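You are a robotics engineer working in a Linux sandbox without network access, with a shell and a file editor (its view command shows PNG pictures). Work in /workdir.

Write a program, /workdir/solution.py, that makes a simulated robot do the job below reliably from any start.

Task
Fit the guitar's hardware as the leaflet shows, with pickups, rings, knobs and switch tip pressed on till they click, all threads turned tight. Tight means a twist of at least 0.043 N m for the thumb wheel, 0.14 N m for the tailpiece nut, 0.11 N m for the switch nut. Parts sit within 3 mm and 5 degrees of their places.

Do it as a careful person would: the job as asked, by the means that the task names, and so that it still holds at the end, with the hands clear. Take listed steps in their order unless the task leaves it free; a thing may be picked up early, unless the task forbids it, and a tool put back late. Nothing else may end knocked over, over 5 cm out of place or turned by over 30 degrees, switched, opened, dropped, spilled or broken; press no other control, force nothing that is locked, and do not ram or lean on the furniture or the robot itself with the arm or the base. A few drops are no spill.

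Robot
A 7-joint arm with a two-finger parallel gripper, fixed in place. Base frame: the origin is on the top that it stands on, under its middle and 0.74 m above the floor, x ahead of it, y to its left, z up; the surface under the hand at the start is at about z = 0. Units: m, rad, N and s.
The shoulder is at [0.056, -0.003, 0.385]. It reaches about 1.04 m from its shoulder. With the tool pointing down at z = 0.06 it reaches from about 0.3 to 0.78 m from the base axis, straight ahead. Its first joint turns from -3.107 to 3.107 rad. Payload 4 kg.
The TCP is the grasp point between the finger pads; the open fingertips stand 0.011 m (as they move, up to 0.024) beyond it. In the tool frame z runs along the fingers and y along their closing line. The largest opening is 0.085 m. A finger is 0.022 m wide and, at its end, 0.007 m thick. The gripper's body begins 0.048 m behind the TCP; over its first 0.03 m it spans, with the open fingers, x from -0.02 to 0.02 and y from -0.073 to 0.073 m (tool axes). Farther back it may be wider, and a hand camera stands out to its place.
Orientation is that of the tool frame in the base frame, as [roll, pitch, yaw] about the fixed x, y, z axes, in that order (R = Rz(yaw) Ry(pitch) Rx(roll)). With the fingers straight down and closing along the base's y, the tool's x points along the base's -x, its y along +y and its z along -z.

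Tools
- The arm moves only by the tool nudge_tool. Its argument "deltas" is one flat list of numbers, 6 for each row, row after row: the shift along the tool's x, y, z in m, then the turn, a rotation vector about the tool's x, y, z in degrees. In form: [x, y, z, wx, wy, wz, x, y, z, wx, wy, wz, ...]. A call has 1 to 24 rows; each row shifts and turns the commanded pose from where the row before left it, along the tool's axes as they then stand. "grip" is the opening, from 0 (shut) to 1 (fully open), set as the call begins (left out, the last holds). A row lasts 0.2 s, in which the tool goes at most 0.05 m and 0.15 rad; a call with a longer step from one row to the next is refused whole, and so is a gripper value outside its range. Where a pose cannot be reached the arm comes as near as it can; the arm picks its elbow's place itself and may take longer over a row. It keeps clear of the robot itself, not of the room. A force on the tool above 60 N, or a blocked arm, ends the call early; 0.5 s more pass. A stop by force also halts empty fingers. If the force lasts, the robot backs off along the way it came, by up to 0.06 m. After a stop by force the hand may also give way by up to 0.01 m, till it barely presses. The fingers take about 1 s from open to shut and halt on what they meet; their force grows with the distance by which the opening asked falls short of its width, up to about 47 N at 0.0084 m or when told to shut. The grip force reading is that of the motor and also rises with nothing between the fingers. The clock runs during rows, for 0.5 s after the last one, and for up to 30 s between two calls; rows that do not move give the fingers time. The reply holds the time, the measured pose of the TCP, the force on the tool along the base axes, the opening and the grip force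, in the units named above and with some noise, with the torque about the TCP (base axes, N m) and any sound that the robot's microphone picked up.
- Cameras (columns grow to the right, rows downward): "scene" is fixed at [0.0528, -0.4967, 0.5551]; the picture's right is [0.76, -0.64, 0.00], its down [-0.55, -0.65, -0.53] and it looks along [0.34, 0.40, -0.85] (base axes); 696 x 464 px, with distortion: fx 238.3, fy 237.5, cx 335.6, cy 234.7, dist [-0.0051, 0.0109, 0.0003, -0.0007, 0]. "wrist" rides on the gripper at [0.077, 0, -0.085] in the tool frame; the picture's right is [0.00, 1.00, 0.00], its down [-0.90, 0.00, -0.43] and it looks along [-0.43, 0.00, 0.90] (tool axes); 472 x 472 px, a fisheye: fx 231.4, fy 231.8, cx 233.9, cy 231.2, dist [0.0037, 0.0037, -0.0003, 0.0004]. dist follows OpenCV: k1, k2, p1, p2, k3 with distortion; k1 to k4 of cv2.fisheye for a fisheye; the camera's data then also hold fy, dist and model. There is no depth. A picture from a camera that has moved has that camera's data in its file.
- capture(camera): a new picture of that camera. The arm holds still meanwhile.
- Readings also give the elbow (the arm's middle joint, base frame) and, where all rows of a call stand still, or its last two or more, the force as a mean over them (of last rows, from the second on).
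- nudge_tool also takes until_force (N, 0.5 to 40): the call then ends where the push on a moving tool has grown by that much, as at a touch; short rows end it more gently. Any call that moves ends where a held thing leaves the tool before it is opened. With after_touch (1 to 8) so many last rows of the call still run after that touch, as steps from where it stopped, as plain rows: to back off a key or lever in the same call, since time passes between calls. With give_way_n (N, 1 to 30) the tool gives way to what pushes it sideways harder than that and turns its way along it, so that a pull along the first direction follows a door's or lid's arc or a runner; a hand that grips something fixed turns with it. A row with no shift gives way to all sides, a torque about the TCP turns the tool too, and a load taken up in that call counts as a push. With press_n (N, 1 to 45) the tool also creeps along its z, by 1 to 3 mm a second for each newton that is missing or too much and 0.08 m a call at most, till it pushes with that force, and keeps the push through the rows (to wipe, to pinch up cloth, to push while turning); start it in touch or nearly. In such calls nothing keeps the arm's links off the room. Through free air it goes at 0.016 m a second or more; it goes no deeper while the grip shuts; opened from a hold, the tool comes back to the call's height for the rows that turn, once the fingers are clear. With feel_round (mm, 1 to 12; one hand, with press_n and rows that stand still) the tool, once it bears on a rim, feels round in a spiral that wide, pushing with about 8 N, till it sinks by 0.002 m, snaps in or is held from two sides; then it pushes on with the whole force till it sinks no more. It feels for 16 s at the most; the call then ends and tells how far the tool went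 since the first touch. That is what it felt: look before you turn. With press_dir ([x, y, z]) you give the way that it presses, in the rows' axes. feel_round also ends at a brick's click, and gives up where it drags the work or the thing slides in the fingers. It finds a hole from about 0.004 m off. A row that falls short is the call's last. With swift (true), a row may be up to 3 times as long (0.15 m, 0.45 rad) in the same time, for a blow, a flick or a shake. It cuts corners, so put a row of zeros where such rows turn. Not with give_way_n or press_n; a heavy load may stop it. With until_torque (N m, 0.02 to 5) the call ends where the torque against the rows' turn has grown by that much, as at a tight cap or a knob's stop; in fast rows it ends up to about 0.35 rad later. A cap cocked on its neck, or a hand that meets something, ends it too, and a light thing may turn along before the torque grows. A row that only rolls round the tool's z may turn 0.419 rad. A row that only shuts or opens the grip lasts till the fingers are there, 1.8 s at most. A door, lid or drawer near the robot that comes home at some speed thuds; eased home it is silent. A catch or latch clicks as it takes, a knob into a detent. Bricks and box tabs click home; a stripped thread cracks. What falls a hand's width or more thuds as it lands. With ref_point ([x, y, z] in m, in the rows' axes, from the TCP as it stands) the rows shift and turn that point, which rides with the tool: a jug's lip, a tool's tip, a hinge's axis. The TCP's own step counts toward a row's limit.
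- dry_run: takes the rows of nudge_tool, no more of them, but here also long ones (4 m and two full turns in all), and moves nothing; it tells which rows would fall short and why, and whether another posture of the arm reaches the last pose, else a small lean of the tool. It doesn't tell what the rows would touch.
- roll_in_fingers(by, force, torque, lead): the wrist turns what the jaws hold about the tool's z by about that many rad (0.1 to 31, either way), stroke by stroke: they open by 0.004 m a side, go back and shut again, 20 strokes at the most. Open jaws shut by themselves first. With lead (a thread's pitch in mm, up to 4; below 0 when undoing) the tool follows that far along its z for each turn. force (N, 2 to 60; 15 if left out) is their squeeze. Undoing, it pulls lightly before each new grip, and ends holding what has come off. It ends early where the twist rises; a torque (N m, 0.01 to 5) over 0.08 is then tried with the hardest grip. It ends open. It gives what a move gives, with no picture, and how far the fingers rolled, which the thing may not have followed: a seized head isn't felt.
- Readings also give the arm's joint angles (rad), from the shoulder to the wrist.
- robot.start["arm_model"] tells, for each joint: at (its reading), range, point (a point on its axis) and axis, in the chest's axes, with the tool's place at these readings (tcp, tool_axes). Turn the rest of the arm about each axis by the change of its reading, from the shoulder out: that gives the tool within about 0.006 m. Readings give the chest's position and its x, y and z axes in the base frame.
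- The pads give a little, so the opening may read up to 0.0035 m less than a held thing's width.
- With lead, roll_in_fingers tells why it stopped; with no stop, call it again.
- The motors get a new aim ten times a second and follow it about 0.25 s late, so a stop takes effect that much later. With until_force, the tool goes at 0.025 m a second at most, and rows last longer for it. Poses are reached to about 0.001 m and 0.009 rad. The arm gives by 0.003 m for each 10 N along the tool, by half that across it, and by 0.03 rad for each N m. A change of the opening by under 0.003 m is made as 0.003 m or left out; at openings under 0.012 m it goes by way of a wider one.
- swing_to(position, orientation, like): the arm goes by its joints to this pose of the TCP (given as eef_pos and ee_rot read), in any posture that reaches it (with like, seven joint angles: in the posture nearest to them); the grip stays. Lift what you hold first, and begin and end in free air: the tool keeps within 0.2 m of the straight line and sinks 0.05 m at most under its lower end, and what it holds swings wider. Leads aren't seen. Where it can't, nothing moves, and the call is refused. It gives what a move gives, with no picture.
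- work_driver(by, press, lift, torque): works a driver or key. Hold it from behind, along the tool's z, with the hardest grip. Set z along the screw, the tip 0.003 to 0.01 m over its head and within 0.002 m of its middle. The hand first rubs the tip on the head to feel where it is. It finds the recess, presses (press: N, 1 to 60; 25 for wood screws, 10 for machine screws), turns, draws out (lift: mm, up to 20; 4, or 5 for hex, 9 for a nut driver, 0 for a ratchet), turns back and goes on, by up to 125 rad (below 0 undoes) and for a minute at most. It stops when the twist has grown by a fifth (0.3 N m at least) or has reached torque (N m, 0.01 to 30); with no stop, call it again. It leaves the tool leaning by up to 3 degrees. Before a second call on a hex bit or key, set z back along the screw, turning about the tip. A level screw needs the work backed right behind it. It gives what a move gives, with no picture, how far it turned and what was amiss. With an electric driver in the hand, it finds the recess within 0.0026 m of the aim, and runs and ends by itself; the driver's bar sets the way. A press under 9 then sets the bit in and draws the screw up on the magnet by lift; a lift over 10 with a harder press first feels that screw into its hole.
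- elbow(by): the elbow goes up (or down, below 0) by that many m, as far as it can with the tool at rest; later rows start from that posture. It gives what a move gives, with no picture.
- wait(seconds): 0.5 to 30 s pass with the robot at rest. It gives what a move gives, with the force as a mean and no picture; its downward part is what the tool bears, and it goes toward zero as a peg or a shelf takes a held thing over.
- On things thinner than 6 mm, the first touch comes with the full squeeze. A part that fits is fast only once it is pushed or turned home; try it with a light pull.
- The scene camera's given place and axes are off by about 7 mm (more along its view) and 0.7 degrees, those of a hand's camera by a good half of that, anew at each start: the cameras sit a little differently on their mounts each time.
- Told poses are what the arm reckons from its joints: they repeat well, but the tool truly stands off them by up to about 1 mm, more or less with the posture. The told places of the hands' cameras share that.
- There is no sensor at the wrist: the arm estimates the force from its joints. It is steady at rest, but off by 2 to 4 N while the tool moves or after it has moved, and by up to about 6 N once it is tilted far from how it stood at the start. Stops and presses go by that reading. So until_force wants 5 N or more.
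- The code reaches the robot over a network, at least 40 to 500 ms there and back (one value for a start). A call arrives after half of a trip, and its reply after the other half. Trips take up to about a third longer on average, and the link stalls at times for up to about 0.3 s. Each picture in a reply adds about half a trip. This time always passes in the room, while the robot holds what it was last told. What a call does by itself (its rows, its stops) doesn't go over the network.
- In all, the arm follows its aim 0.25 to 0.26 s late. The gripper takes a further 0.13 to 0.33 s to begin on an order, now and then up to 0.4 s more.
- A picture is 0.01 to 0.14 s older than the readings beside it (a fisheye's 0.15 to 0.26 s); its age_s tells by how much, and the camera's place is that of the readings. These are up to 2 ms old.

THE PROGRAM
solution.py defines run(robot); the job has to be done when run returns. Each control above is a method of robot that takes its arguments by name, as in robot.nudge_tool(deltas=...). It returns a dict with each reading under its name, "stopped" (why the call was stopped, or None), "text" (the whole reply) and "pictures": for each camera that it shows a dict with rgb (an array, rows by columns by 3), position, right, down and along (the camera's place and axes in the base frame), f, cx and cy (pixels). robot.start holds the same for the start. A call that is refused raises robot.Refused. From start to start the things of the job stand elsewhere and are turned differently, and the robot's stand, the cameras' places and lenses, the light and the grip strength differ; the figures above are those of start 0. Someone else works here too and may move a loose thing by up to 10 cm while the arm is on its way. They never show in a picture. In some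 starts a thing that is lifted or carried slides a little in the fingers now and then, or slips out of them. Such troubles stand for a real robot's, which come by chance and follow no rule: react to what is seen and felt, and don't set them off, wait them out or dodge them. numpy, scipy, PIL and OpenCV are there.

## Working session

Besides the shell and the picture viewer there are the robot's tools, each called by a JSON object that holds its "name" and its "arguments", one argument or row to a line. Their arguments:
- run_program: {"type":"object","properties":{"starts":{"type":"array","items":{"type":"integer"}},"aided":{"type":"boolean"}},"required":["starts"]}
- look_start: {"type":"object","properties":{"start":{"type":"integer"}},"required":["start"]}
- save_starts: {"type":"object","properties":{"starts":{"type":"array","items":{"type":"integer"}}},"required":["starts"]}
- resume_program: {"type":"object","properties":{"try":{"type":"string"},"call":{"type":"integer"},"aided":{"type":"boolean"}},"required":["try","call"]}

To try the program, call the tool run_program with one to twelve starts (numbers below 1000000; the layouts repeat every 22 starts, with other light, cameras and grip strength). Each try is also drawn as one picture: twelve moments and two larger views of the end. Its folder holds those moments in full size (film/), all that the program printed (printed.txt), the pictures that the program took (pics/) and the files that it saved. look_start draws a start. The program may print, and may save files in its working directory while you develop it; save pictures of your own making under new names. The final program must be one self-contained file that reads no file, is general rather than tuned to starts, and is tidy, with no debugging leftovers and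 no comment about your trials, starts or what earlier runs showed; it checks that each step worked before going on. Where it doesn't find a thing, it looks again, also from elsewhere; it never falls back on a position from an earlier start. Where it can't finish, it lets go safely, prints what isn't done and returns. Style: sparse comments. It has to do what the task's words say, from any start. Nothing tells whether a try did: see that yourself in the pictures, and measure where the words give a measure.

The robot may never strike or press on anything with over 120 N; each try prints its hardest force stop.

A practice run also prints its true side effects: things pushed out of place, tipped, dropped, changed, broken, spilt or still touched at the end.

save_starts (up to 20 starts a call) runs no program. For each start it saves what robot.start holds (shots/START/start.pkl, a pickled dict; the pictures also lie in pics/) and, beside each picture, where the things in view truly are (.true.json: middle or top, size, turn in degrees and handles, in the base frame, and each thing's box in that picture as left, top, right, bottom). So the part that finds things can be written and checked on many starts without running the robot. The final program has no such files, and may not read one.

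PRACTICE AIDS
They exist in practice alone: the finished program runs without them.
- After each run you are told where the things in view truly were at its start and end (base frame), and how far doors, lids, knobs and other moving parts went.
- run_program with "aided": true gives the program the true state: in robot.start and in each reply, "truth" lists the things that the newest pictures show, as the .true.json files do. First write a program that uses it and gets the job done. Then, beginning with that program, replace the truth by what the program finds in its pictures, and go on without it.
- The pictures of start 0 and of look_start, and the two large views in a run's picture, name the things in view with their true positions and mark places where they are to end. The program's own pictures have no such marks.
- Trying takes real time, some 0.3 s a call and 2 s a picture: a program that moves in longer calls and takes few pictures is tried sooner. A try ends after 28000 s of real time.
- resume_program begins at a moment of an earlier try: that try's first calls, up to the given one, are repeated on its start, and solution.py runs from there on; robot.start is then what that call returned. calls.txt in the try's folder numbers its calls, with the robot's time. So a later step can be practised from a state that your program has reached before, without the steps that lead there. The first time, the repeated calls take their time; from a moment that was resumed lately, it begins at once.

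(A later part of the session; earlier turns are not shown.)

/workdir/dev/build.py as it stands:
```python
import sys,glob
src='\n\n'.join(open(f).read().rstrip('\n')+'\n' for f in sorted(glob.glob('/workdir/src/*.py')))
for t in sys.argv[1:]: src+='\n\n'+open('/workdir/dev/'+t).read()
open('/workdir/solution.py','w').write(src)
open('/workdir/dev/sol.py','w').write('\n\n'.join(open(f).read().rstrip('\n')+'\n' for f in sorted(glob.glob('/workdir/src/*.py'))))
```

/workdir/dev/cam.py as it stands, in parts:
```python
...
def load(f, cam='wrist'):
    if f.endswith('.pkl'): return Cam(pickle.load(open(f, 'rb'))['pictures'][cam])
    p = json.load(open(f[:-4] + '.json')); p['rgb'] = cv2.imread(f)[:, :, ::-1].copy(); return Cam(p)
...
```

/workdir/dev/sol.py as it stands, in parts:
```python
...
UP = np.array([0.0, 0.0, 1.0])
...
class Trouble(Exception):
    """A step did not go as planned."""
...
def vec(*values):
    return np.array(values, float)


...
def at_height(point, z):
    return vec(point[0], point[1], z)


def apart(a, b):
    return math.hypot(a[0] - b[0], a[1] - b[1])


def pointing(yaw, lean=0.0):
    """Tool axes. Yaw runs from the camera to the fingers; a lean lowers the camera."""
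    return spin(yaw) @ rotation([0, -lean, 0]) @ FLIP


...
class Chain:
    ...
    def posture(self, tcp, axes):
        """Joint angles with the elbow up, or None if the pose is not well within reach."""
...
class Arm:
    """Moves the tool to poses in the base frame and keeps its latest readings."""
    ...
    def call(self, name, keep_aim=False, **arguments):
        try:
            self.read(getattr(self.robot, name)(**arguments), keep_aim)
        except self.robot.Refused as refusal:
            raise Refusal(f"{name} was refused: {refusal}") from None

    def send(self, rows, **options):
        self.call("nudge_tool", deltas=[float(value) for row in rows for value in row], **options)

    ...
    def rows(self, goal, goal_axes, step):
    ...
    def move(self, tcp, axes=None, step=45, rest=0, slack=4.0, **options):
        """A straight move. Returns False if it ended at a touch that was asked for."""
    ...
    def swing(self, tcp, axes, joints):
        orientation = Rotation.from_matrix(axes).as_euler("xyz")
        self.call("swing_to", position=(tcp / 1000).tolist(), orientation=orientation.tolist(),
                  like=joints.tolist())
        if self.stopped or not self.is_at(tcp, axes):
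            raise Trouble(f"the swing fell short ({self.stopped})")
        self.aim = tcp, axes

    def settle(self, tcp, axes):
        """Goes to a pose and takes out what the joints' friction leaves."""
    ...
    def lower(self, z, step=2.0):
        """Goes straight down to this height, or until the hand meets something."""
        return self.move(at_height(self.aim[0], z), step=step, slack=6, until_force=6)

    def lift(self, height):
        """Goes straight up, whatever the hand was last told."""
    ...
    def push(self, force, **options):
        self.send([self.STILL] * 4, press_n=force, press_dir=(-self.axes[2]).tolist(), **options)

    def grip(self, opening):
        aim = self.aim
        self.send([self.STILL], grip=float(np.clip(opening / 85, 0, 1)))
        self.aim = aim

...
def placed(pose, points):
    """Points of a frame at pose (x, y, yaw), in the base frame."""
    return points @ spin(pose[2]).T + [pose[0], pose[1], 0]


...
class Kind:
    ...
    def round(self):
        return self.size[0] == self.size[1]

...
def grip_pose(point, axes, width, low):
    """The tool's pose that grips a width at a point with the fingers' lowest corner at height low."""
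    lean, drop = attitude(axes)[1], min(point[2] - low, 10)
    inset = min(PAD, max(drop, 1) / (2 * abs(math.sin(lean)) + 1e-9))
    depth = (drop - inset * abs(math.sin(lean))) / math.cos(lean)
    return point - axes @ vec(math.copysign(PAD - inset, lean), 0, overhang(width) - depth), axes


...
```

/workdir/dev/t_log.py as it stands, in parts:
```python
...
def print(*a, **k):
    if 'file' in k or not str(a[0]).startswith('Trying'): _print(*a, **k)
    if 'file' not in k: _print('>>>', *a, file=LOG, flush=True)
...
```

```bash
cd /workdir; for r in 031 032 033 034 035; do echo == $r; ls runs/${r}_start6 | tr '\n' ' '; echo; cat runs/${r}_start6/printed.txt | cut -c1-220 | tail -14; done; sed -n 1,45p runs/030_start6/log.txt | cut -c1-200
```

```text
== 031
calls.txt film film.png printed.txt solution.py 
time: 449.2
eef_pos: [0.3396, 0.2068, 0.0757]
ee_rot: [-3.077, 0.163, 0.21]
contact_force: [-3.6, -1.0, -18.1]
torque: [-0.09, 0.06, -0.11]
opening: 0.0184
finger_force: 39.2
joint angles: [0.543, 0.785, 0.016, 2.07, -0.297, 0.436, -0.049]
elbow: [0.3182, 0.1491, 0.682]
joints allow a turn about the tool's z of: [3.84, -4.538]
chest position: [0.0003, -0.0001, 0.3849]
chest axes: [[1.0, 0.0, -0.0002], [0.0, 1.0, -0.0001], [0.0002, 0.0001, 1.0]]
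stops so far: 1, the hardest at 112 N
stopped in row 13: the force on the tool passed its limit at 112 N (the readings are from after the stop); the commanded pose is now the measured one
== 032
calls.txt film film.png printed.txt solution.py 
wait time: 452.2 [338.8 176.7  70.1] [0.72 0.78 0.03 2.15 0.36 0.34 0.56] [ 1.  -0.5  0. ] 28.1 
grip time: 453.6 [339.1 176.4  70.9] [0.72 0.78 0.03 2.16 0.36 0.33 0.56] [ 1.8 -0.5 -1.5] 18.9 
wait time: 457.2 [339.1 176.4  70.9] [0.72 0.78 0.04 2.16 0.36 0.33 0.56] [ 2.3 -0.4 -1.4] 18.9 
0 time: 458.5 [338.8 177.1  71.6] [0.68 0.79 0.03 2.12 0.23 0.39 0.45] [ 1.4 -0.9 -0.3] 8.8 stopped in row 3: the force on the tool passed its limit at 152 N (the
== 033
calls.txt film film.png printed.txt solution.py 
grip [339.1 177.1  71.7] [ 0.5 -1.3 -1.2] 10.0 stopped in row 1: the force on the tool passed its limit at 143 N (the []
== 034
calls.txt film film.png printed.txt solution.py 
top [373.5 114.9  68.4] [ 2.9 -0.5  1.4] 0.0 stopped in row 3: the force on the tool changed by as much as was aske []
rub [373.6 115.   68.2] [-1.2 -3.2 19.4] 0.0  []
rub [373.6 115.   68.2] [-1.  -2.6 18.7] 0.0  []
rub [373.6 115.   68.2] [-1.6 -2.4 20.4] 0.0  []
== 035
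calls.txt film film.png printed.txt solution.py 
(0, 51) [354.2 211.   80.9] [  5.8   5.3 -15.4] 18.4 stopped in row 9: the force on the tool passed its limit at 101 N (the []

[40 63s] guitar [302.1  21.4  -0.2] mount [ 2.7 -3.   6.   4.8  4.3 -4.7] gains [ 9.5  9.7 10.3]
[116 175s] noted 21 survey 28s rail True 2 16 lack ['black knob'] weak []
[116 175s] JOB 0 thumb wheel
[121 209s] turn by 4.1
[140 257s] register [ 8.2 -0.8  3.4]
[152 281s] inspect thumb wheel 0.59 [-148. -165.   11.] t0 -> thumb wheel 1.00 [-148. -165.   11.] t0 err [-0.7  0.8  0. ] dyaw 0 tilt 0
[152 281s] pick [-180.    25.8] w 19 30 
[165 310s] DROP u 0.48 at [ 31.  21. 125.]
>>> Trying again: the thumb wheel left the fingers
[186 342s] noted 4 search thumb wheel 1.00 [ 46.  93. 100.] t0* 7s rail True 2 16 lack ['black knob'] weak []
[186 342s]    found ['thumb wheel 0.66 [40. 63. 46.] t0*'] truth [([41, 63, 46], 0), ([-133, -207, 19], 0)]
[203 385s] inspect thumb wheel 0.66 [40. 63. 46.] t0* -> thumb wheel 1.00 [40. 63. 46.] t0* err [-0.7 -0.1  0.2] dyaw 0 tilt 0
[203 385s] pick [-165.     5.7] w 19 30 
[220 417s] put on [-144.1    5.7]
[231 434s] touch 6.9 home 3.8 [-146.9    5.6] 
>>> Trying again: the thumb wheel could not be turned
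[276 500s] register [-56.7  95.2 -20. ]
[290 523s] noted 4 search thumb wheel 1.00 [ 36. 151.  53.] t0* 7s rail True 2 15 lack ['black knob', 'thumb wheel'] weak []
[290 523s]    found [] truth [([29, 224, 53], 0), ([-133, -207, 19], 0)]
[296 543s] touch 7.2 home 3.8 [-140.1    0.1] 
[339 693s] touch 3.9 home 3.8 [-140.3   -0. ] 
[360 747s] touch 3.9 home 3.8 [-139.8    0.2] 
[368 768s] roll True
[370 770s] turn by 20.6
>>> Trying again: the neck is out of reach
[372 773s] turn by 20.6
>>> Trying again: the neck is out of reach
[374 775s] turn by 20.6
>>> Trying again: the neck is out of reach
[376 778s] turn by 20.6
>>> Trying again: the neck is out of reach
[378 781s] turn by 20.6
>>> Trying again: the neck is out of reach
[380 784s] turn by 20.6
>>> Trying again: the neck is out of reach
[382 787s] turn by 20.6
>>> Trying again: the neck is out of reach
[384 790s] turn by 20.6
>>> Trying again: the neck is out of reach
[386 792s] turn by 20.6
>>> Trying again: the neck is out of reach
[388 794s] turn by 20.6
>>> Trying again: the neck is out of reach
>>> Stopped: a step failed every time
[390 797s] turn by 20.6
```

```bash
cd /workdir; for s in 9 15 16; do echo == $s; grep -n "register\|turn by" runs/030_start$s/log.txt | cut -c1-100 | head -30 | tr '\n' ';'; echo; done; for p in "9 906" "15 1346" "16 389"; do set -- $p; echo == $p; awk -v n=$2 '$1>=n-4 && $1<=n+1' runs/030_start$1/trace.txt | cut -c1-260; done
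```

```text
== 9
25:[371 798s] turn by 9.3;26:[394 849s] register [23.4  1.1  8.4];37:[545 1220s] turn by -9.1;38:[567 1264s] register [-5.7 -1.   0.4];49:[738 1604s] turn by 10.6;50:[761 1658s] register [22.5  2.   9.7];52:[763 1661s] turn by -10.4;53:[784 1705s] register [-11.2  -0.8   0.5];64:[943 2084s] register [-53.5  84.2 -23.9];70:[999 2202s] turn by 24.6;71:[1023 2256s] register [ 6.1 74.3  0.8];88:[1228 2708s] register [ 7.9 68.2  0.1];114:[1551 3400s] turn by -16.2;115:[1574 3485s] register [-40.   76.  -15.2];122:[1637 3606s] turn by 15.9;123:[1658 3681s] register [ 2.4 71.5 -0. ];159:[2164 4675s] turn by -9.3;160:[2186 4753s] register [-23.2  72.7  -8.6];167:[2249 4902s] turn by 9.3;168:[2270 4941s] register [-0.3 70.8 -0.1];224:[2916 6115s] turn by 11.1;225:[2937 6156s] register [28.1 74.1 10.2];227:[2939 6159s] turn by -10.9;228:[2959 6200s] register [-4.8 71.7  0.4];230:[2963 6204s] turn by -8.0;231:[2985 6260s] register [-28.7  72.5  -6.9];266:[3316 7109s] turn by 9.3;267:[3338 7185s] register [-6.6 71.6  1.7];277:[3439 7455s] turn by -2.4;278:[3460 7499s] register [-12.5  71.1  -0.3];
== 15
35:[567 1496s] turn by 11.0;36:[588 1550s] register [32.3  3.3 10.1];38:[590 1553s] turn by -10.8;39:[610 1602s] register [-1.8 -0.2  0.8];50:[692 1776s] turn by 5.1;51:[711 1828s] register [13.7  0.5  5.4];55:[741 1888s] turn by -12.9;56:[763 1951s] register [-27.4   1.1  -5.8];57:[763 1951s] turn by -1.7;58:[784 2006s] register [-31.3   1.   -6.9];62:[814 2065s] turn by 12.8;63:[835 2122s] register [6.  1.3 5. ];67:[865 2181s] turn by -14.3;68:[887 2239s] register [-39.8   3.5  -7.3];69:[887 2239s] turn by -1.9;70:[908 2289s] register [-44.4   3.4  -8.7];74:[938 2347s] turn by 12.8;75:[960 2405s] register [-6.2  2.6  3.2];79:[990 2464s] turn by 6.1;80:[1010 2516s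] register [10.8  3.6  8.9];84:[1040 2575s] turn by -13.0;85:[1062 2639s] register [-30.3   2.4  -2. ];86:[1062 2639s] turn by -2.1;87:[1083 2688s] register [-35.6   2.   -3.4];94:[1149 2833s] turn by 4.1;95:[1172 2891s] register [-24.1   1.8   0.3];116:[1757 4132s] turn by 21.9;118:[1759 4135s] turn by 21.9;120:[1761 4138s] turn by 21.9;122:[1763 4142s] turn by 21.9;
== 16
18:[284 614s] register [-0.3  0.4  0.5];29:[426 920s] register [-61.7 129.4 -15.4];35:[486 1043s] register [-60.2 130.  -15.1];41:[542 1149s] register [-60.6 130.8 -14.5];47:[598 1257s] register [-58.1 131.7 -14.3];50:[612 1278s] turn by 15.0;52:[618 1295s] turn by 15.0;54:[624 1303s] turn by 15.0;57:[626 1307s] turn by 15.0;59:[628 1310s] turn by 15.0;61:[630 1312s] turn by 15.0;63:[632 1315s] turn by 15.0;65:[634 1318s] turn by 15.0;67:[636 1320s] turn by 15.0;69:[638 1323s] turn by 15.0;71:[640 1326s] turn by 15.0;73:[642 1329s] turn by 15.0;75:[644 1332s] turn by 15.0;78:[646 1334s] turn by 15.0;80:[650 1338s] turn by 15.0;82:[654 1342s] turn by 15.0;84:[658 1346s] turn by 15.0;86:[662 1350s] turn by 15.0;88:[666 1353s] turn by 15.0;90:[670 1357s] turn by 15.0;92:[674 1361s] turn by 15.0;94:[678 1365s] turn by 15.0;96:[682 1369s] turn by 15.0;
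== 9 906
902 2015 fasten>screw>run_down>reach_nut>travel>swing swing 0  [331.3 125.8 124.5] [-95.7  10.5] F [-1.1 -0.4  0.6] w 28.8 0N 
903 2016 fasten>screw>run_down>reach_nut>travel>move nudge 2 {'until_force': 12} [331.7 126.  112.3] [-95.7  10.5] F [-0.3 -2.   3.5] w 28.8 0N 
904 2018 fasten>screw>run_down>reach_nut>lower>move nudge 7 {'until_force': 6} [331.3 126.   84.4] [-95.7  10.5] F [-1.1  0.5  0.6] w 28.8 0N 
905 2019 fasten>screw>run_down>reach_nut>settle>move nudge 3  [331.  126.   82.6] [-95.7  10.5] F [ 0.7 -1.3  0.2] w 28.8 0N 
906 2022 fasten>screw>run_down nudge 16 {'grip': 0.12941176470588237} [330.4 143.9  86.8] [-145.6    9.8] F [-1.9 -0.5 -0.7] w 10.7 0N ['stops so far: 1, the hardest at 97 N', 'stopped in row 9: the force on the tool passed its limit at 97 N (the readings are 
907 2024 free_hand>grip nudge 1 {'grip': 0.22} [330.3 143.9  86.6] [-145.5    9.7] F [-1.6 -0.9 -0.7] w 18.9 0N ['stops so far: 1, the hardest at 97 N']
== 15 1346
1342 3285 put_on>travel>swing swing 0  [319.7 177.3 124.8] [-149.7    5.8] F [ 2.1 -0.8  2.8] w 19.7 43N 
1343 3286 put_on>travel>move nudge 2 {'until_force': 12} [319.4 176.9 111.2] [-149.7    5.9] F [ 0.8 -0.2  0.4] w 19.7 43N 
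1344 3288 put_on>lower>move nudge 5 {'until_force': 6} [319.8 176.9  91.9] [-149.7    5.8] F [ 0.9 -0.9  2. ] w 19.7 43N 
1345 3290 put_on>settle>move nudge 3  [319.8 176.9  92.2] [-149.7    5.8] F [ 0.9 -0.8  2. ] w 19.7 44N 
1346 3291 put_on>lower>move nudge 4 {'until_force': 6} [313.3 205.4  96.5] [-147.2    1.9] F [ 0.1 -0.3  2. ] w 19.7 42N ['stops so far: 1, the hardest at 91 N', 'stopped in row 3: the force on the tool passed its limit at 91 N (the readings are from after the
1347 3309 put_on>push nudge 4 {'press_n': 8, 'feel_round': 3} [313.  205.8  82.4] [-146.7    2.2] F [ 2.8 -2.8  8.8] w 19.7 42N ['the tool went since the first touch: [-0.0005, 0.0001, -0.0002]', 'stops so far: 1, the hardest at 91 N']
== 16 389
385 845 fasten>screw>run_down>reach_nut>travel>swing swing 0  [338.6 126.  125.3] [-96.   10.5] F [-0.1 -0.3  0.5] w 28.1 0N 
386 847 fasten>screw>run_down>reach_nut>travel>move nudge 3 {'until_force': 12} [338.8 125.9 100.4] [-96.2  10.5] F [-0.9 -0.9 -0.5] w 28.1 0N 
387 849 fasten>screw>run_down>reach_nut>lower>move nudge 7 {'until_force': 6} [339.  125.9  72.9] [-96.1  10.5] F [-0.6  0.5  1.5] w 28.1 0N 
388 851 fasten>screw>run_down>reach_nut>settle>move nudge 3  [338.8 126.1  70.8] [-96.2  10.5] F [-0.3 -1.1 -0.3] w 28.1 0N 
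389 855 fasten>screw>run_down nudge 16 {'grip': 0.11764705882352941} [348.8 137.5  79.9] [-210.4   10.5] F [ 0.1  0.2 -0.8] w 10.0 0N ['stops so far: 1, the hardest at 108 N', 'stopped in row 16: the force on the tool passed its limit at 108 N (the readings ar
390 857 free_hand>grip nudge 1 {'grip': 0.21176470588235294} [349.1 137.2  79.9] [-210.4   10.4] F [ 0.  -0.6 -1.2] w 18.1 0N ['stops so far: 1, the hardest at 108 N']
```

```bash
cd /workdir; grep -n "passed its limit" runs/0[23]*/trace.txt | cut -c1-230
```

```text
runs/026_start7/trace.txt:780:779 1767 fasten>lift nudge 4  [353.9  75.8  88.4] [-180.4    5.1] F [-0.4 -0.5 -0.4] w 0.0 36N ['stops so far: 1, the hardest at 286 N', 'stopped in row 2: the force on the tool passed its limit at 28
runs/030_start15/trace.txt:1349:1346 3291 put_on>lower>move nudge 4 {'until_force': 6} [313.3 205.4  96.5] [-147.2    1.9] F [ 0.1 -0.3  2. ] w 19.7 42N ['stops so far: 1, the hardest at 91 N', 'stopped in row 3: the force on the 
runs/030_start16/trace.txt:390:389 855 fasten>screw>run_down nudge 16 {'grip': 0.11764705882352941} [348.8 137.5  79.9] [-210.4   10.5] F [ 0.1  0.2 -0.8] w 10.0 0N ['stops so far: 1, the hardest at 108 N', 'stopped in row 16: the
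runs/030_start6/trace.txt:243:241 449 fasten>screw>run_down nudge 16 {'grip': 0.11764705882352941} [336.4 185.2  74.3] [-126.2    9.2] F [ 0.6 -1.  -0.7] w 9.2 0N ['stops so far: 1, the hardest at 160 N', 'stopped in row 8: the fo
runs/030_start9/trace.txt:907:906 2022 fasten>screw>run_down nudge 16 {'grip': 0.12941176470588237} [330.4 143.9  86.8] [-145.6    9.8] F [-1.9 -0.5 -0.7] w 10.7 0N ['stops so far: 1, the hardest at 97 N', 'stopped in row 9: the f
```

```bash
cd /workdir; cat > dev/t_x.py <<'EOF'
def run(robot):
    f = Arm(robot); np.set_printoptions(precision=1, suppress=True, linewidth=200)
    def truth():
        T = robot.capture(camera='scene').get('truth', [])
        print([(t['name'][:14], (np.array(t['centre']) * 1000).round().tolist(), t['yaw'], t['tilt']) for t in T if 'guitar' in t['name'] and 'pick' not in t['name'] or 'wheel' in t['name']])
    def say(w):
        print(w, f.tcp, f.force, round(f.opening, 1), (f.stopped or '')[:70], [l for l in f.text.split('\n') if 'heard' in l])
        if f.stopped and 'limit' in f.stopped: raise Trouble
    def wiggle(name, centre, width, low, n):
        tcp, axes = grip_pose(centre, pointing(np.radians(-150), 0), width, low)
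        f.grip(28); f.lift(40); f.move(at_height(tcp, f.tcp[2]), axes); f.settle(tcp + 30 * UP, axes); f.lower(tcp[2] + 2); f.settle(tcp, axes)
        point = (f.axes.T @ (centre - f.tcp) / 1000).tolist()
        turn = np.degrees(-f.axes[2] * 0.14)
        for i in range(n):
            f.grip(max(0, width - 9))
            if f.stopped: say('grip')
            f.send([[0, 0, 0, *turn]] * 6 + [[0, 0, 0, *-turn]] * 6 + [[0, 0, 0, *turn]] * 6 + [[0, 0, 0, *-turn]] * 6, ref_point=point); say(name)
            f.grip(28)
    pose = vec(302.1 + 8.2, 21.4 - .8, np.radians(3.2))
    try:
        truth()
        wiggle('stud', placed(pose, vec(41, 202, 56)), 6, 50, 4); truth()
        wiggle('post over wheel', vec(338.81, 172.49, 62.), 5, 58, 3); truth()
        wiggle('wheel', vec(338.81, 172.49, 56.), 19, 51, 3)
    except Trouble as e: print(e)
    f.call('wait', seconds=1); truth()
EOF
python dev/build.py t_x.py; awk '$1>=775 && $1<=790' runs/026_start7/trace.txt | cut -c1-200; tail -12 runs/026_start7/log.txt | cut -c1-200
```

```text
775 1761 fasten>touch>travel>move nudge 1  [296.5  70.4 114.7] [-180.1   10.4] F [-2.  -0.9  1.8] w 0.0 36N 
776 1762 fasten>touch>settle>move nudge 3  [296.4  70.3 106.5] [-180.1   10.3] F [-1.5 -1.1  1.5] w 0.0 36N 
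777 1763 fasten>touch>settle>move nudge 3  [296.7  71.3 106.5] [-180.1   10.3] F [-1.9 -1.5  1.1] w 0.0 36N 
778 1766 fasten>touch>lower>move nudge 11 {'until_force': 6} [297.   71.7  90.1] [-180.1   10.3] F [-1.9 -0.9  1.4] w 0.0 36N ['stopped in row 11: the force on the tool changed by as much as was asked
779 1767 fasten>lift nudge 4  [353.9  75.8  88.4] [-180.4    5.1] F [-0.4 -0.5 -0.4] w 0.0 36N ['stops so far: 1, the hardest at 286 N', 'stopped in row 2: the force on the tool passed its limit at 28
780 1770 fetch>inspect>grip nudge 1 {'grip': 1.0} [352.6  76.3  87.1] [-180.2    4.7] F [-1.  -0.6  0.6] w 85.3 0N ['stops so far: 1, the hardest at 286 N']
781 1771 fetch>inspect>look_round>look_from>travel>move nudge 2  [352.7  71.9 124.3] [-180.2    4.7] F [-2.  -0.1 -0.5] w 85.3 0N ['stops so far: 1, the hardest at 286 N']
782 1774 fetch>inspect>look_round>look_from>travel>swing swing 0  [311.5 223.1 125. ] [-103.4   -0.2] F [-0.9 -1.5 -0.6] w 85.3 0N ['stops so far: 1, the hardest at 286 N']
783 1775 fetch>inspect>look_round>look_from>travel>move nudge 2  [312.4 223.3  93.4] [-103.5   -0.2] F [-1.3 -0.3  1.3] w 85.3 0N ['stops so far: 1, the hardest at 286 N']
784 1776 fetch>inspect>look_round>look_from>look wait 0 {'seconds': 0.5} [312.4 223.2  93.8] [-103.5   -0.2] F [-1.2 -0.3  1.4] w 85.3 0N ['stops so far: 1, the hardest at 286 N']
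785 capture 75
786 1777 fetch>inspect>look_round>look_from>travel>move nudge 2  [311.9 222.6 125.8] [-103.5   -0.2] F [-0.9  0.3 -2.2] w 85.3 0N ['stops so far: 1, the hardest at 286 N']
787 1780 fetch>inspect>look_round>look_from>travel>swing swing 0  [223.  312.5 125.6] [-117.3    0.1] F [-0.8 -1.4 -0.2] w 85.3 0N ['stops so far: 1, the hardest at 286 N']
788 1781 fetch>inspect>look_round>look_from>travel>move nudge 2  [222.3 312.3  94. ] [-117.3    0.1] F [-1.3 -0.2  1.8] w 85.3 0N ['stops so far: 1, the hardest at 286 N']
789 1782 fetch>inspect>look_round>look_from>look wait 0 {'seconds': 0.5} [222.4 312.3  94.4] [-117.3    0.1] F [-1.3 -0.1  1.8] w 85.3 0N ['stops so far: 1, the hardest at 286 N']
790 capture 76
  File "solution.py", line 1201, in note
    for parts in find_parts(views, room, kinds, box, base) for part in parts if part.score > 0.17
                 ~~~~~~~~~~^^^^^^^^^^^^^^^^^^^^^^^^^^^^^^^
  File "solution.py", line 962, in find_parts
    found = [guess for guess in guesses(kind, layers if kind.round else own)
                                ~~~~~~~^^^^^^^^^^^^^^^^^^^^^^^^^^^^^^^^^^^^^
  File "solution.py", line 919, in guesses
    best, best_yaw = np.full(edges.shape[:2], -1.0), np.zeros(edges.shape[:2])
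                             ^^^^^^^^^^^
AttributeError: 'float' object has no attribute 'shape'

>>> Not done: ['pickup ring', 'switch plate', 'switch nut', 'switch tip', 'gold knob', 'gold knob', 'black knob', 'black knob'] cpu 53 MB 326
```

{"name": "resume_program", "arguments": {
  "try": "030_start6",
  "call": 240,
  "aided": true
}}

```text
start 6: the program ran to its end; ended at 466 s after 15 calls; force stops 1, the hardest at 93 N; side effects: wj guitar was pushed out of place; picture: runs/036_start6/film.png
truly, at the start (base frame, m): guitar bridge middle [0.468, -0.18, 0.006], turned 1.0 degrees; guitar tailpiece middle [0.492, -0.425, 0.006], turned 6.0 degrees; switch plate middle [0.168, -0.235, 0.018], turned 90.0 degrees; guitar pickup middle [0.171, 0.446, 0.013], turned 46.0 degrees; pickup ring middle [0.403, -0.17, 0.004], turned -2.0 degrees; guitar pickup middle [0.282, 0.525, 0.013], turned 113.0 degrees; pickup ring middle [0.291, -0.231, 0.004], turned -8.0 degrees; thumb wheel middle [0.154, -0.144, 0.011], turned -90.0 degrees; tailpiece nut middle [0.121, -0.248, 0.007], turned 62.0 degrees; thumb wheel middle [0.168, -0.185, 0.019], turned -90.0 degrees; tailpiece nut middle [-0.048, -0.213, 0.007], turned 43.0 degrees; volume knob middle [0.509, -0.154, 0.008], turned -175.0 degrees; volume knob middle [0.228, -0.248, 0.008], turned -118.0 degrees; tone knob middle [0.498, -0.016, 0.008], turned 28.0 degrees; switch nut middle [0.168, -0.285, 0.02], turned -90.0 degrees; switch tip middle [0.003, -0.284, 0.006], turned -17.0 degrees
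truly, at the end (base frame, m): guitar bridge middle [0.468, -0.18, 0.006], turned 1.0 degrees; guitar tailpiece middle [0.492, -0.425, 0.006], turned 6.0 degrees; switch plate middle [0.168, -0.235, 0.018], turned 90.0 degrees; guitar pickup middle [0.171, 0.446, 0.013], turned 46.0 degrees; pickup ring middle [0.403, -0.17, 0.004], turned -2.0 degrees; guitar pickup middle [0.282, 0.525, 0.013], turned 113.0 degrees; pickup ring middle [0.291, -0.231, 0.004], turned -8.0 degrees; thumb wheel middle [0.337, 0.189, 0.053], turned -60.0 degrees; thumb wheel middle [0.168, -0.185, 0.019], turned -90.0 degrees; tailpiece nut middle [-0.048, -0.213, 0.007], turned 43.0 degrees; volume knob middle [0.509, -0.154, 0.008], turned -175.0 degrees; volume knob middle [0.228, -0.248, 0.008], turned -118.0 degrees; tone knob middle [0.307, -0.128, 0.008], turned -103.0 degrees; tone knob middle [0.498, -0.016, 0.008], turned 28.0 degrees; switch nut middle [0.168, -0.285, 0.02], turned -90.0 degrees; switch tip middle [0.003, -0.284, 0.006], turned -17.0 degrees
[('guitar bridge', [468.0, -180.0, 6.0], 1.0, 0), ('guitar tailpie', [492.0, -425.0, 6.0], 6.0, 0), ('thumb wheel', [339.0, 173.0, 53.0], -35.0, 0), ('thumb wheel', [168.0, -185.0, 19.0], -90.0, 0)]
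grip [341.2 261.8  84.3] [ 1.5 -1.2  0.5] 0.0 stopped in row 1: the force on the tool passed its limit at 93 N (the  []

[('guitar bridge', [468.0, -180.0, 6.0], 1.0, 0), ('guitar tailpie', [492.0, -425.0, 6.0], 6.0, 0), ('thumb wheel', [337.0, 189.0, 53.0], -60.0, 0), ('thumb wheel', [168.0, -185.0, 19.0], -90.0, 0)]
```

```bash
cd /workdir; cat > dev/t_x.py <<'EOF'
def run(robot):
    f = Arm(robot); np.set_printoptions(precision=1, suppress=True, linewidth=200)
    def truth():
        T = robot.capture(camera='scene').get('truth', [])
        print([(t['name'][:14], (np.array(t['centre']) * 1000).round(1).tolist(), t['yaw'], t['tilt']) for t in T if 'electric' in t['name'] or 'wheel' in t['name']])
    def say(w):
        print(w, f.tcp, f.force, round(f.opening, 1), (f.stopped or '')[:70], [l for l in f.text.split('\n') if 'heard' in l])
        if f.stopped and 'limit' in f.stopped: raise Trouble
    pose = vec(302.1 + 8.2, 21.4 - .8, np.radians(3.2))
    try:
        centre = placed(pose, vec(41, 202, 56))
        tcp, axes = grip_pose(centre, pointing(np.radians(-180), 0), 28, 49)
        f.grip(28); f.lift(40); f.move(at_height(tcp, f.tcp[2]), axes); f.settle(tcp + 30 * UP, axes); f.lower(tcp[2] + 2); f.settle(tcp, axes)
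        for dy in (10, 11, 12, 13, 14, 15, 16, 17, -10, -11, -12, -13, -14, -15, -16, -17):
            f.send(f.rows(tcp + [0, dy, 0], axes, 2)[0] + [f.STILL] * 3, ); f.aim = tcp + [0, dy, 0], axes; say(dy)
        truth()
        f.move(tcp)
        for i in range(3):
            f.grip(0); say('grip'); f.send([f.STILL] * 5); say('held'); f.grip(28)
    except Trouble as e: print(e)
    f.call('wait', seconds=1); truth()
EOF
python dev/build.py t_x.py
```

```text
(no output)
```

{"name": "resume_program", "arguments": {
  "try": "030_start6",
  "call": 240,
  "aided": true
}}

```text
start 6: the program ran to its end; ended at 465 s after 12 calls; force stops 1, the hardest at 98 N; side effects: wj guitar was pushed out of place; picture: runs/037_start6/film.png
truly, at the start (base frame, m): guitar bridge middle [0.468, -0.18, 0.006], turned 1.0 degrees; guitar tailpiece middle [0.492, -0.425, 0.006], turned 6.0 degrees; switch plate middle [0.168, -0.235, 0.018], turned 90.0 degrees; guitar pickup middle [0.171, 0.446, 0.013], turned 46.0 degrees; pickup ring middle [0.403, -0.17, 0.004], turned -2.0 degrees; guitar pickup middle [0.282, 0.525, 0.013], turned 113.0 degrees; pickup ring middle [0.291, -0.231, 0.004], turned -8.0 degrees; thumb wheel middle [0.154, -0.144, 0.011], turned -90.0 degrees; tailpiece nut middle [0.121, -0.248, 0.007], turned 62.0 degrees; thumb wheel middle [0.168, -0.185, 0.019], turned -90.0 degrees; tailpiece nut middle [-0.048, -0.213, 0.007], turned 43.0 degrees; volume knob middle [0.509, -0.154, 0.008], turned -175.0 degrees; volume knob middle [0.228, -0.248, 0.008], turned -118.0 degrees; tone knob middle [0.498, -0.016, 0.008], turned 28.0 degrees; switch nut middle [0.168, -0.285, 0.02], turned -90.0 degrees; switch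 tip middle [0.003, -0.284, 0.006], turned -17.0 degrees
truly, at the end (base frame, m): guitar bridge middle [0.468, -0.18, 0.006], turned 1.0 degrees; guitar tailpiece middle [0.492, -0.425, 0.006], turned 6.0 degrees; guitar pickup middle [0.171, 0.446, 0.013], turned 46.0 degrees; pickup ring middle [0.403, -0.17, 0.004], turned -2.0 degrees; guitar pickup middle [0.282, 0.525, 0.013], turned 113.0 degrees; pickup ring middle [0.291, -0.231, 0.004], turned -8.0 degrees; thumb wheel middle [0.33, 0.206, 0.053], turned -68.0 degrees; tailpiece nut middle [0.121, -0.248, 0.007], turned 62.0 degrees; tailpiece nut middle [-0.048, -0.213, 0.007], turned 43.0 degrees; volume knob middle [0.509, -0.154, 0.008], turned -175.0 degrees; volume knob middle [0.228, -0.248, 0.008], turned -118.0 degrees; tone knob middle [0.307, -0.128, 0.008], turned -103.0 degrees; tone knob middle [0.498, -0.016, 0.008], turned 28.0 degrees; switch nut middle [0.168, -0.285, 0.02], turned -90.0 degrees; switch tip middle [0.003, -0.284, 0.006], turned -17.0 degrees; electric guitar middle [0.21, -0.07, 0.037], turned -106.0 degrees
10 [339.9 234.4  72.3] [ 0.6 -1.6 -1. ] 28.1  []
11 [340.7 235.4  72.5] [ 0.6 -0.8  0. ] 28.1  []
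12 [343.6 248.9  78.2] [ 0.4  0.  -0.9] 28.1 stopped in row 4: the force on the tool passed its limit at 98 N (the  []

[('thumb wheel', [330.0, 206.0, 53.0], -68.0, 0), ('electric guita', [210.0, -70.0, 37.0], -106.0, 0)]
```

```bash
cd /workdir; cat > dev/t_x.py <<'EOF'
def run(robot):
    f = Arm(robot); np.set_printoptions(precision=1, suppress=True, linewidth=200)
    def truth():
        T = robot.capture(camera='scene').get('truth', [])
        print([(t['name'][:14], (np.array(t['centre']) * 1000).round(1).tolist(), t['yaw'], t['tilt']) for t in T if 'electric' in t['name'] or 'wheel' in t['name']])
    def say(w):
        print(w, f.tcp, f.force, round(f.opening, 1), (f.stopped or '')[:70], [l for l in f.text.split('\n') if 'heard' in l])
        if f.stopped and 'limit' in f.stopped: raise Trouble
    def go(tcp, axes):
        f.swing(tcp, axes, f.chain.posture(tcp, axes))
    pose = vec(302.1 + 8.2, 21.4 - .8, np.radians(3.2))
    try:
        axes = pointing(np.radians(-180), 0)
        f.grip(40); f.lift(60)
        tcp, axes = grip_pose(vec(509, -154, 8), axes, 25, 3)
        go(at_height(tcp, 130), axes); f.move(tcp + 30 * UP); f.settle(tcp, axes); f.grip(15); say('knob')
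        f.move(at_height(tcp, 130))
        for i in range(4):
            go(vec(400, 100, 200), axes); say('carry'); go(at_height(tcp, 130), axes); say('carry')
        f.lower(tcp[2], 4); f.grip(40); f.lift(110)
        centre = placed(pose, vec(41, 202, 56))
        tcp, axes = grip_pose(centre, axes, 28, 49)
        f.grip(28); go(at_height(tcp, 130), axes); f.settle(tcp + 30 * UP, axes); f.lower(tcp[2] + 2); f.settle(tcp, axes)
        for dy in (-10, -11, -12, -13, -14, -15, -16, -17, 6, 7, 8, 9, 10, 11, 12, 13, 14, 15, 16, 17):
            f.send(f.rows(tcp + [0, dy, 0], axes, 2)[0] + [f.STILL] * 3, ); f.aim = tcp + [0, dy, 0], axes; say(dy)
    except Trouble as e: print(e)
    f.call('wait', seconds=1); truth()
EOF
python dev/build.py t_x.py
```

```text
(no output)
```

{"name": "resume_program", "arguments": {
  "try": "030_start6",
  "call": 240,
  "aided": true
}}

```text
start 6: the program ran to its end; ended at 538 s after 50 calls; force stops 0; side effects: wj guitar was pushed out of place; picture: runs/038_start6/film.png
truly, at the start (base frame, m): guitar bridge middle [0.468, -0.18, 0.006], turned 1.0 degrees; guitar tailpiece middle [0.492, -0.425, 0.006], turned 6.0 degrees; switch plate middle [0.168, -0.235, 0.018], turned 90.0 degrees; guitar pickup middle [0.171, 0.446, 0.013], turned 46.0 degrees; pickup ring middle [0.403, -0.17, 0.004], turned -2.0 degrees; guitar pickup middle [0.282, 0.525, 0.013], turned 113.0 degrees; pickup ring middle [0.291, -0.231, 0.004], turned -8.0 degrees; thumb wheel middle [0.154, -0.144, 0.011], turned -90.0 degrees; tailpiece nut middle [0.121, -0.248, 0.007], turned 62.0 degrees; thumb wheel middle [0.168, -0.185, 0.019], turned -90.0 degrees; tailpiece nut middle [-0.048, -0.213, 0.007], turned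 43.0 degrees; volume knob middle [0.509, -0.154, 0.008], turned -175.0 degrees; volume knob middle [0.228, -0.248, 0.008], turned -118.0 degrees; tone knob middle [0.498, -0.016, 0.008], turned 28.0 degrees; switch nut middle [0.168, -0.285, 0.02], turned -90.0 degrees; switch tip middle [0.003, -0.284, 0.006], turned -17.0 degrees
truly, at the end (base frame, m): guitar bridge middle [0.468, -0.18, 0.006], turned 1.0 degrees; guitar tailpiece middle [0.492, -0.425, 0.006], turned 6.0 degrees; switch plate middle [0.168, -0.235, 0.018], turned 90.0 degrees; guitar pickup middle [0.171, 0.446, 0.013], turned 46.0 degrees; pickup ring middle [0.403, -0.17, 0.004], turned -2.0 degrees; guitar pickup middle [0.282, 0.525, 0.013], turned 113.0 degrees; pickup ring middle [0.291, -0.231, 0.004], turned -8.0 degrees; thumb wheel middle [0.344, 0.189, 0.053], turned -60.0 degrees; thumb wheel middle [0.168, -0.185, 0.019], turned -90.0 degrees; tailpiece nut middle [-0.048, -0.213, 0.007], turned 43.0 degrees; volume knob middle [0.509, -0.154, 0.008], turned -166.0 degrees; volume knob middle [0.228, -0.248, 0.008], turned -118.0 degrees; tone knob middle [0.307, -0.128, 0.008], turned -103.0 degrees; tone knob middle [0.498, -0.016, 0.008], turned 28.0 degrees; switch nut middle [0.169, -0.285, 0.02], turned -99.0 degrees; switch tip middle [0.003, -0.284, 0.006], turned -17.0 degrees
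knob [ 508.9 -153.9   26.6] [ 1.1 -0.4  1.2] 24.5  []
carry [399.9 100.4 200.4] [ 2.  -0.5 -0.6] 24.5  []
carry [ 509.3 -154.4  129.9] [-0.5 -0.4  0.2] 24.5  []
carry [399.8  99.5 200.2] [ 2.8 -2.4 -0.5] 24.5  []
carry [ 508.9 -154.6  130. ] [ 1.5 -0.3 -0.1] 24.5  []
carry [399.9 100.6 199.9] [ 2.  -1.7 -0.2] 24.5  []
carry [ 509.2 -154.5  129.8] [ 0.8 -0.6  0.4] 24.5  []
carry [399.4 100.  200.2] [ 0.6 -0.9 -1. ] 24.0  []
carry [ 508.8 -154.   129.8] [1.3 0.1 0.7] 24.0  []
-10 [340.  214.9  72.8] [0.6 0.7 0.4] 27.5  []
-11 [340.3 213.5  73.1] [0.2 1.5 0.5] 27.5  []
-12 [341.4 219.1  74.2] [-8.3 42.4  7.3] 32.5  []
-13 [339.8 213.4  73.8] [-1.4  4.6  2.8] 28.1  []
-14 [339.9 212.3  73.5] [-0.2  5.   2.3] 28.4  []
-15 [340.  211.7  73.3] [0.2 5.2 2.1] 28.4  []
-16 [339.9 210.9  73.2] [0.  5.3 1.9] 28.4  []
-17 [340.  209.6  73.3] [0.1 5.2 2.2] 28.4  []
6 [340.2 230.   72.4] [ 1.3 -3.1  0.9] 27.5  []
7 [340.2 231.2  72.3] [ 0.7 -2.9  0.1] 27.5  []
8 [340.8 232.2  73.4] [ 0.7 -2.9 -1.2] 27.5  []
9 [340.4 233.6  73. ] [ 0.1 -2.4 -0.6] 27.5  []
10 [340.4 233.7  73. ] [ 0.2 -2.4 -0.5] 27.5  []
11 [340.1 235.1  73. ] [ 0.6 -2.  -1.3] 27.5  []
12 [340.8 236.1  72.7] [ 0.1 -2.3  0.8] 27.5  []
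13 [340.2 237.5  72.8] [-0.1 -2.2  0.6] 27.5  []
14 [340.3 237.5  72.9] [-0.2 -2.2  0.6] 27.5  []
15 [340.1 239.2  72.5] [ 0.9 -2.5 -0.4] 27.5  []
16 [340.  240.6  72.8] [ 1.6 -1.8  0.1] 27.5  []
17 [340.7 241.4  72.6] [ 0.6 -1.2  0.2] 27.5  []
[('thumb wheel', [344.0, 189.0, 53.0], -60.0, 0), ('electric guita', [194.0, -72.0, 37.0], -112.0, 0)]
```

```bash
cd /workdir; cat > dev/t_x.py <<'EOF'
def run(robot):
    f = Arm(robot); np.set_printoptions(precision=1, suppress=True, linewidth=200)
    def truth():
        rep = robot.capture(camera='scene'); T = rep.get('truth', [])
        print(rep.get('time'), [(t['name'][:14], (np.array(t['centre']) * 1000).round(1).tolist(), t['yaw'], t['tilt']) for t in T if 'electric' in t['name'] or 'wheel' in t['name'] and t['centre'][2] > .03])
        return [t['centre'] for t in T if 'wheel' in t['name'] and t['centre'][2] > .03]
    def say(w):
        print(w, f.tcp, f.force, round(f.opening, 1), (f.stopped or '')[:70], [l for l in f.text.split('\n') if 'heard' in l or 'time' in l])
    pose = vec(302.1 + 8.2, 21.4 - .8, np.radians(3.2))
    axes = pointing(np.radians(-180), 0)
    f.grip(40); f.lift(40)
    centre = placed(pose, vec(41, 202, 56))
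    tcp, axes = grip_pose(centre + [0, 37, 0], axes, 80, 52)
    f.grip(80); f.move(at_height(tcp, f.tcp[2]), axes); f.settle(tcp + 30 * UP, axes); f.lower(tcp[2] + 2); f.settle(tcp - [0, 2, 0], axes)
    w0 = truth(); say('start')
    for dy in (0, .5, 1, 1.5, 2, 2.5, 3, 4):
        f.send(f.rows(tcp + [0, dy, 0], axes, 2)[0]); f.aim = tcp + [0, dy, 0], axes; say(dy)
        for i in range(3): w = truth()
        if not w or np.linalg.norm(np.array(w[0]) - w0[0]) > .004: break
    for i in range(6): truth()
EOF
python dev/build.py t_x.py
```

```text
(no output)
```

{"name": "resume_program", "arguments": {
  "try": "030_start6",
  "call": 240,
  "aided": true
}}

```text
start 6: the program ran to its end; ended at 466 s after 27 calls; force stops 0; side effects: wj guitar was pushed out of place; picture: runs/039_start6/film.png
truly, at the start (base frame, m): guitar bridge middle [0.468, -0.18, 0.006], turned 1.0 degrees; guitar tailpiece middle [0.492, -0.425, 0.006], turned 6.0 degrees; switch plate middle [0.168, -0.235, 0.018], turned 90.0 degrees; guitar pickup middle [0.171, 0.446, 0.013], turned 46.0 degrees; pickup ring middle [0.403, -0.17, 0.004], turned -2.0 degrees; guitar pickup middle [0.282, 0.525, 0.013], turned 113.0 degrees; pickup ring middle [0.291, -0.231, 0.004], turned -8.0 degrees; thumb wheel middle [0.154, -0.144, 0.011], turned -90.0 degrees; tailpiece nut middle [0.121, -0.248, 0.007], turned 62.0 degrees; thumb wheel middle [0.168, -0.185, 0.019], turned -90.0 degrees; tailpiece nut middle [-0.048, -0.213, 0.007], turned 43.0 degrees; volume knob middle [0.509, -0.154, 0.008], turned -175.0 degrees; volume knob middle [0.228, -0.248, 0.008], turned -118.0 degrees; tone knob middle [0.498, -0.016, 0.008], turned 28.0 degrees; switch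 nut middle [0.168, -0.285, 0.02], turned -90.0 degrees; switch tip middle [0.003, -0.284, 0.006], turned -17.0 degrees
truly, at the end (base frame, m): guitar bridge middle [0.468, -0.18, 0.006], turned 1.0 degrees; guitar tailpiece middle [0.492, -0.425, 0.006], turned 6.0 degrees; guitar pickup middle [0.171, 0.446, 0.013], turned 46.0 degrees; pickup ring middle [0.403, -0.17, 0.004], turned -2.0 degrees; guitar pickup middle [0.282, 0.525, 0.013], turned 113.0 degrees; pickup ring middle [0.291, -0.231, 0.004], turned -8.0 degrees; thumb wheel middle [0.33, 0.252, 0.053], turned -64.0 degrees; tailpiece nut middle [0.121, -0.248, 0.007], turned 62.0 degrees; tailpiece nut middle [-0.048, -0.213, 0.007], turned 43.0 degrees; volume knob middle [0.509, -0.154, 0.008], turned -175.0 degrees; volume knob middle [0.228, -0.248, 0.008], turned -118.0 degrees; tone knob middle [0.307, -0.128, 0.008], turned -103.0 degrees; tone knob middle [0.498, -0.016, 0.008], turned 28.0 degrees; switch tip middle [0.003, -0.284, 0.006], turned -17.0 degrees; electric guitar middle [0.226, -0.031, 0.037], turned -103.0 degrees; guitar plan middle [0.612, 0.312, 0.133], turned -89.0 degrees
None [('thumb wheel', [339.0, 173.0, 53.0], -35.0, 0)]
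start [340.2 259.9  64.5] [ 1.  -0.2  0.8] 80.1  ['time: 460.2']
0 [339.7 261.4  64.5] [ 0.4 -0.1  0.4] 80.1  ['time: 461.1']
None [('thumb wheel', [339.0, 173.0, 53.0], -35.0, 0)]
None [('thumb wheel', [339.0, 173.0, 53.0], -35.0, 0)]
None [('thumb wheel', [339.0, 173.0, 53.0], -35.0, 0)]
0.5 [339.6 261.3  64.6] [0.7 0.  0.5] 80.1  ['time: 462.4']
None [('thumb wheel', [339.0, 173.0, 53.0], -35.0, 0)]
None [('thumb wheel', [339.0, 173.0, 53.0], -35.0, 0)]
None [('thumb wheel', [339.0, 173.0, 53.0], -35.0, 0)]
1 [340.1 261.9  64.5] [ 0.  -1.2  1. ] 80.1  ['time: 463.7']
None [('thumb wheel', [339.0, 173.0, 53.0], -35.0, 0)]
None [('thumb wheel', [339.0, 173.0, 53.0], -35.0, 0)]
None [('thumb wheel', [330.0, 252.0, 53.0], -64.0, 0), ('electric guita', [226.0, -31.0, 37.0], -103.0, 0)]
None [('thumb wheel', [330.0, 252.0, 53.0], -64.0, 0), ('electric guita', [226.0, -31.0, 37.0], -103.0, 0)]
None [('thumb wheel', [330.0, 252.0, 53.0], -64.0, 0), ('electric guita', [226.0, -31.0, 37.0], -103.0, 0)]
None [('thumb wheel', [330.0, 252.0, 53.0], -64.0, 0), ('electric guita', [226.0, -31.0, 37.0], -103.0, 0)]
None [('thumb wheel', [330.0, 252.0, 53.0], -64.0, 0), ('electric guita', [226.0, -31.0, 37.0], -103.0, 0)]
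None [('thumb wheel', [330.0, 252.0, 53.0], -64.0, 0), ('electric guita', [226.0, -31.0, 37.0], -103.0, 0)]
None [('thumb wheel', [330.0, 252.0, 53.0], -64.0, 0), ('electric guita', [226.0, -31.0, 37.0], -103.0, 0)]
```

```bash
cd /workdir; cat > dev/t_x.py <<'EOF'
def run(robot):
    f = Arm(robot); np.set_printoptions(precision=1, suppress=True, linewidth=200)
    def wheel():
        T = robot.capture(camera='scene').get('truth', [])
        return next((np.array(t['centre']) * 1000 for t in T if 'wheel' in t['name'] and t['centre'][2] > .03), None)
    def say(w):
        p = wheel(); print(w, f.tcp, f.force, p, (f.stopped or '')[:60])
        if p is not None and apart(p, (339, 173)) > 12: raise Trouble('EVENT')
    def go(tcp, axes):
        f.lift(125 - f.tcp[2]); f.swing(at_height(tcp, 125), axes, f.chain.posture(at_height(tcp, 125), axes)); f.move(tcp + 15 * UP, step=10); f.settle(tcp + 15 * UP, axes)
    pose = vec(302.1 + 8.2, 21.4 - .8, np.radians(3.2))
    axes = pointing(np.radians(-180), 0)
    try:
        f.lift(40); f.grip(0)
        go(placed(pose, vec(41, 202, 62.7 + 23.8)), axes); f.lower(80); say('stud top'); f.push(20); say('stud top 20')
        go(placed(pose, vec(-37, 250, 43.2 + 23.8)), axes); f.lower(60); say('top'); f.push(40); say('top 40')
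        go(placed(pose, vec(0, 318, 30 + 23.8)), axes); f.lower(54); say('beside tail')
        f.move(f.aim[0] - [0, 20, 0], step=1, until_force=5); say('tail side touch')
        for i in range(5):
            f.send(f.rows(f.aim[0] - [0, 1, 0], axes, 2)[0] + [f.STILL] * 3); say('tail push')
        f.move(f.aim[0] + [0, 15, 0], step=5)
    except Trouble as e: print(e)
EOF
python dev/build.py t_x.py; python - <<'EOF'
import pickle,numpy as np
S=pickle.load(open('/workdir/runs/026_start7/shots.pkl','rb'))
for s in S:
    if s[0]>600:
        print(s[0],[(t['name'][:9],(np.array(t['centre'])*1000).round().astype(int).tolist()) for t in s[-1] if 'electric' in t['name'] or 'bridge' in t['name']])
EOF
grep -n "turn by\|register" runs/026_start7/log.txt
```

```text
607 [('guitar br', [505, -237, 6])]
612 [('guitar br', [505, -237, 6])]
617 [('guitar br', [505, -237, 6])]
623 [('guitar br', [505, -237, 6])]
634 [('guitar br', [505, -237, 6])]
739 [('guitar br', [505, -237, 6])]
744 [('guitar br', [505, -237, 6])]
749 [('guitar br', [505, -237, 6])]
755 [('guitar br', [505, -237, 6])]
765 [('guitar br', [281, -29, 193])]
785 [('guitar br', [304, 72, 59])]
790 [('guitar br', [304, 72, 59])]
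795 [('guitar br', [304, 72, 59])]
801 [('guitar br', [304, 72, 59])]
811 [('guitar br', [304, 72, 59])]
844 [('guitar br', [304, 72, 59])]
849 [('guitar br', [304, 72, 59])]
854 [('guitar br', [304, 72, 59])]
860 [('guitar br', [304, 72, 59])]
872 [('guitar br', [304, 72, 59])]
912 [('guitar br', [304, 72, 59])]
917 [('guitar br', [304, 72, 59])]
922 [('guitar br', [304, 72, 59])]
928 [('guitar br', [304, 72, 59])]
942 [('guitar br', [304, 72, 59])]
988 [('guitar br', [301, 71, 59])]
991 [('guitar br', [301, 71, 59])]
994 [('guitar br', [301, 71, 59])]
999 [('guitar br', [301, 71, 59])]
1004 [('guitar br', [301, 71, 59])]
1009 [('guitar br', [301, 71, 59])]
1015 [('guitar br', [301, 71, 59])]
1031 [('guitar br', [301, 71, 59])]
1034 [('guitar br', [301, 71, 59])]
1037 [('guitar br', [301, 71, 59])]
1040 [('guitar br', [301, 71, 59])]
1045 [('guitar br', [301, 71, 59])]
1050 [('guitar br', [301, 71, 59])]
1055 [('guitar br', [301, 71, 59])]
1061 [('guitar br', [301, 71, 59])]
1068 [('guitar br', [301, 71, 59])]
1071 [('guitar br', [301, 71, 59])]
1074 [('guitar br', [301, 71, 59])]
1077 [('guitar br', [301, 71, 59])]
1082 [('guitar br', [301, 71, 59])]
1087 [('guitar br', [301, 71, 59])]
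1092 [('guitar br', [301, 71, 59])]
1098 [('guitar br', [301, 71, 59])]
1108 [('guitar br', [301, 71, 59])]
77:[994 2171s] register [24.5  1.7 10.5]
```

{"name": "resume_program", "arguments": {
  "try": "030_start6",
  "call": 240,
  "aided": true
}}

```text
start 6: the program ran to its end; ended at 459 s after 8 calls; force stops 0; side effects: wj guitar was pushed out of place; picture: runs/040_start6/film.png
truly, at the start (base frame, m): guitar bridge middle [0.468, -0.18, 0.006], turned 1.0 degrees; guitar tailpiece middle [0.492, -0.425, 0.006], turned 6.0 degrees; switch plate middle [0.168, -0.235, 0.018], turned 90.0 degrees; guitar pickup middle [0.171, 0.446, 0.013], turned 46.0 degrees; pickup ring middle [0.403, -0.17, 0.004], turned -2.0 degrees; guitar pickup middle [0.282, 0.525, 0.013], turned 113.0 degrees; pickup ring middle [0.291, -0.231, 0.004], turned -8.0 degrees; thumb wheel middle [0.154, -0.144, 0.011], turned -90.0 degrees; tailpiece nut middle [0.121, -0.248, 0.007], turned 62.0 degrees; thumb wheel middle [0.168, -0.185, 0.019], turned -90.0 degrees; tailpiece nut middle [-0.048, -0.213, 0.007], turned 43.0 degrees; volume knob middle [0.509, -0.154, 0.008], turned -175.0 degrees; volume knob middle [0.228, -0.248, 0.008], turned -118.0 degrees; tone knob middle [0.498, -0.016, 0.008], turned 28.0 degrees; switch nut middle [0.168, -0.285, 0.02], turned -90.0 degrees; switch tip middle [0.003, -0.284, 0.006], turned -17.0 degrees
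truly, at the end (base frame, m): guitar bridge middle [0.468, -0.18, 0.006], turned 1.0 degrees; guitar tailpiece middle [0.492, -0.425, 0.006], turned 6.0 degrees; switch plate middle [0.138, -0.236, 0.054], turned 73.0 degrees; pickup ring middle [0.403, -0.17, 0.004], turned -2.0 degrees; guitar pickup middle [0.285, 0.534, 0.013], turned 125.0 degrees; pickup ring middle [0.291, -0.231, 0.004], turned -8.0 degrees; thumb wheel middle [0.316, 0.413, 0.076], turned 175.0 degrees; tailpiece nut middle [0.125, -0.249, 0.007], turned 58.0 degrees; thumb wheel middle [0.168, -0.185, 0.019], turned -90.0 degrees; tailpiece nut middle [-0.048, -0.213, 0.007], turned 43.0 degrees; volume knob middle [0.509, -0.154, 0.008], turned -175.0 degrees; volume knob middle [0.228, -0.248, 0.008], turned -118.0 degrees; tone knob middle [0.307, -0.128, 0.008], turned -103.0 degrees; tone knob middle [0.498, -0.016, 0.008], turned 28.0 degrees; switch nut middle [0.159, -0.277, 0.029], turned 169.0 degrees; switch tip middle [0.003, -0.284, 0.006], turned -17.0 degrees
stud top [352.5 249.8 109.5] [ 3.2 22.4 45.6] [322. 356.  73.] stopped in row 11: the force on the tool changed by as much 
EVENT
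```

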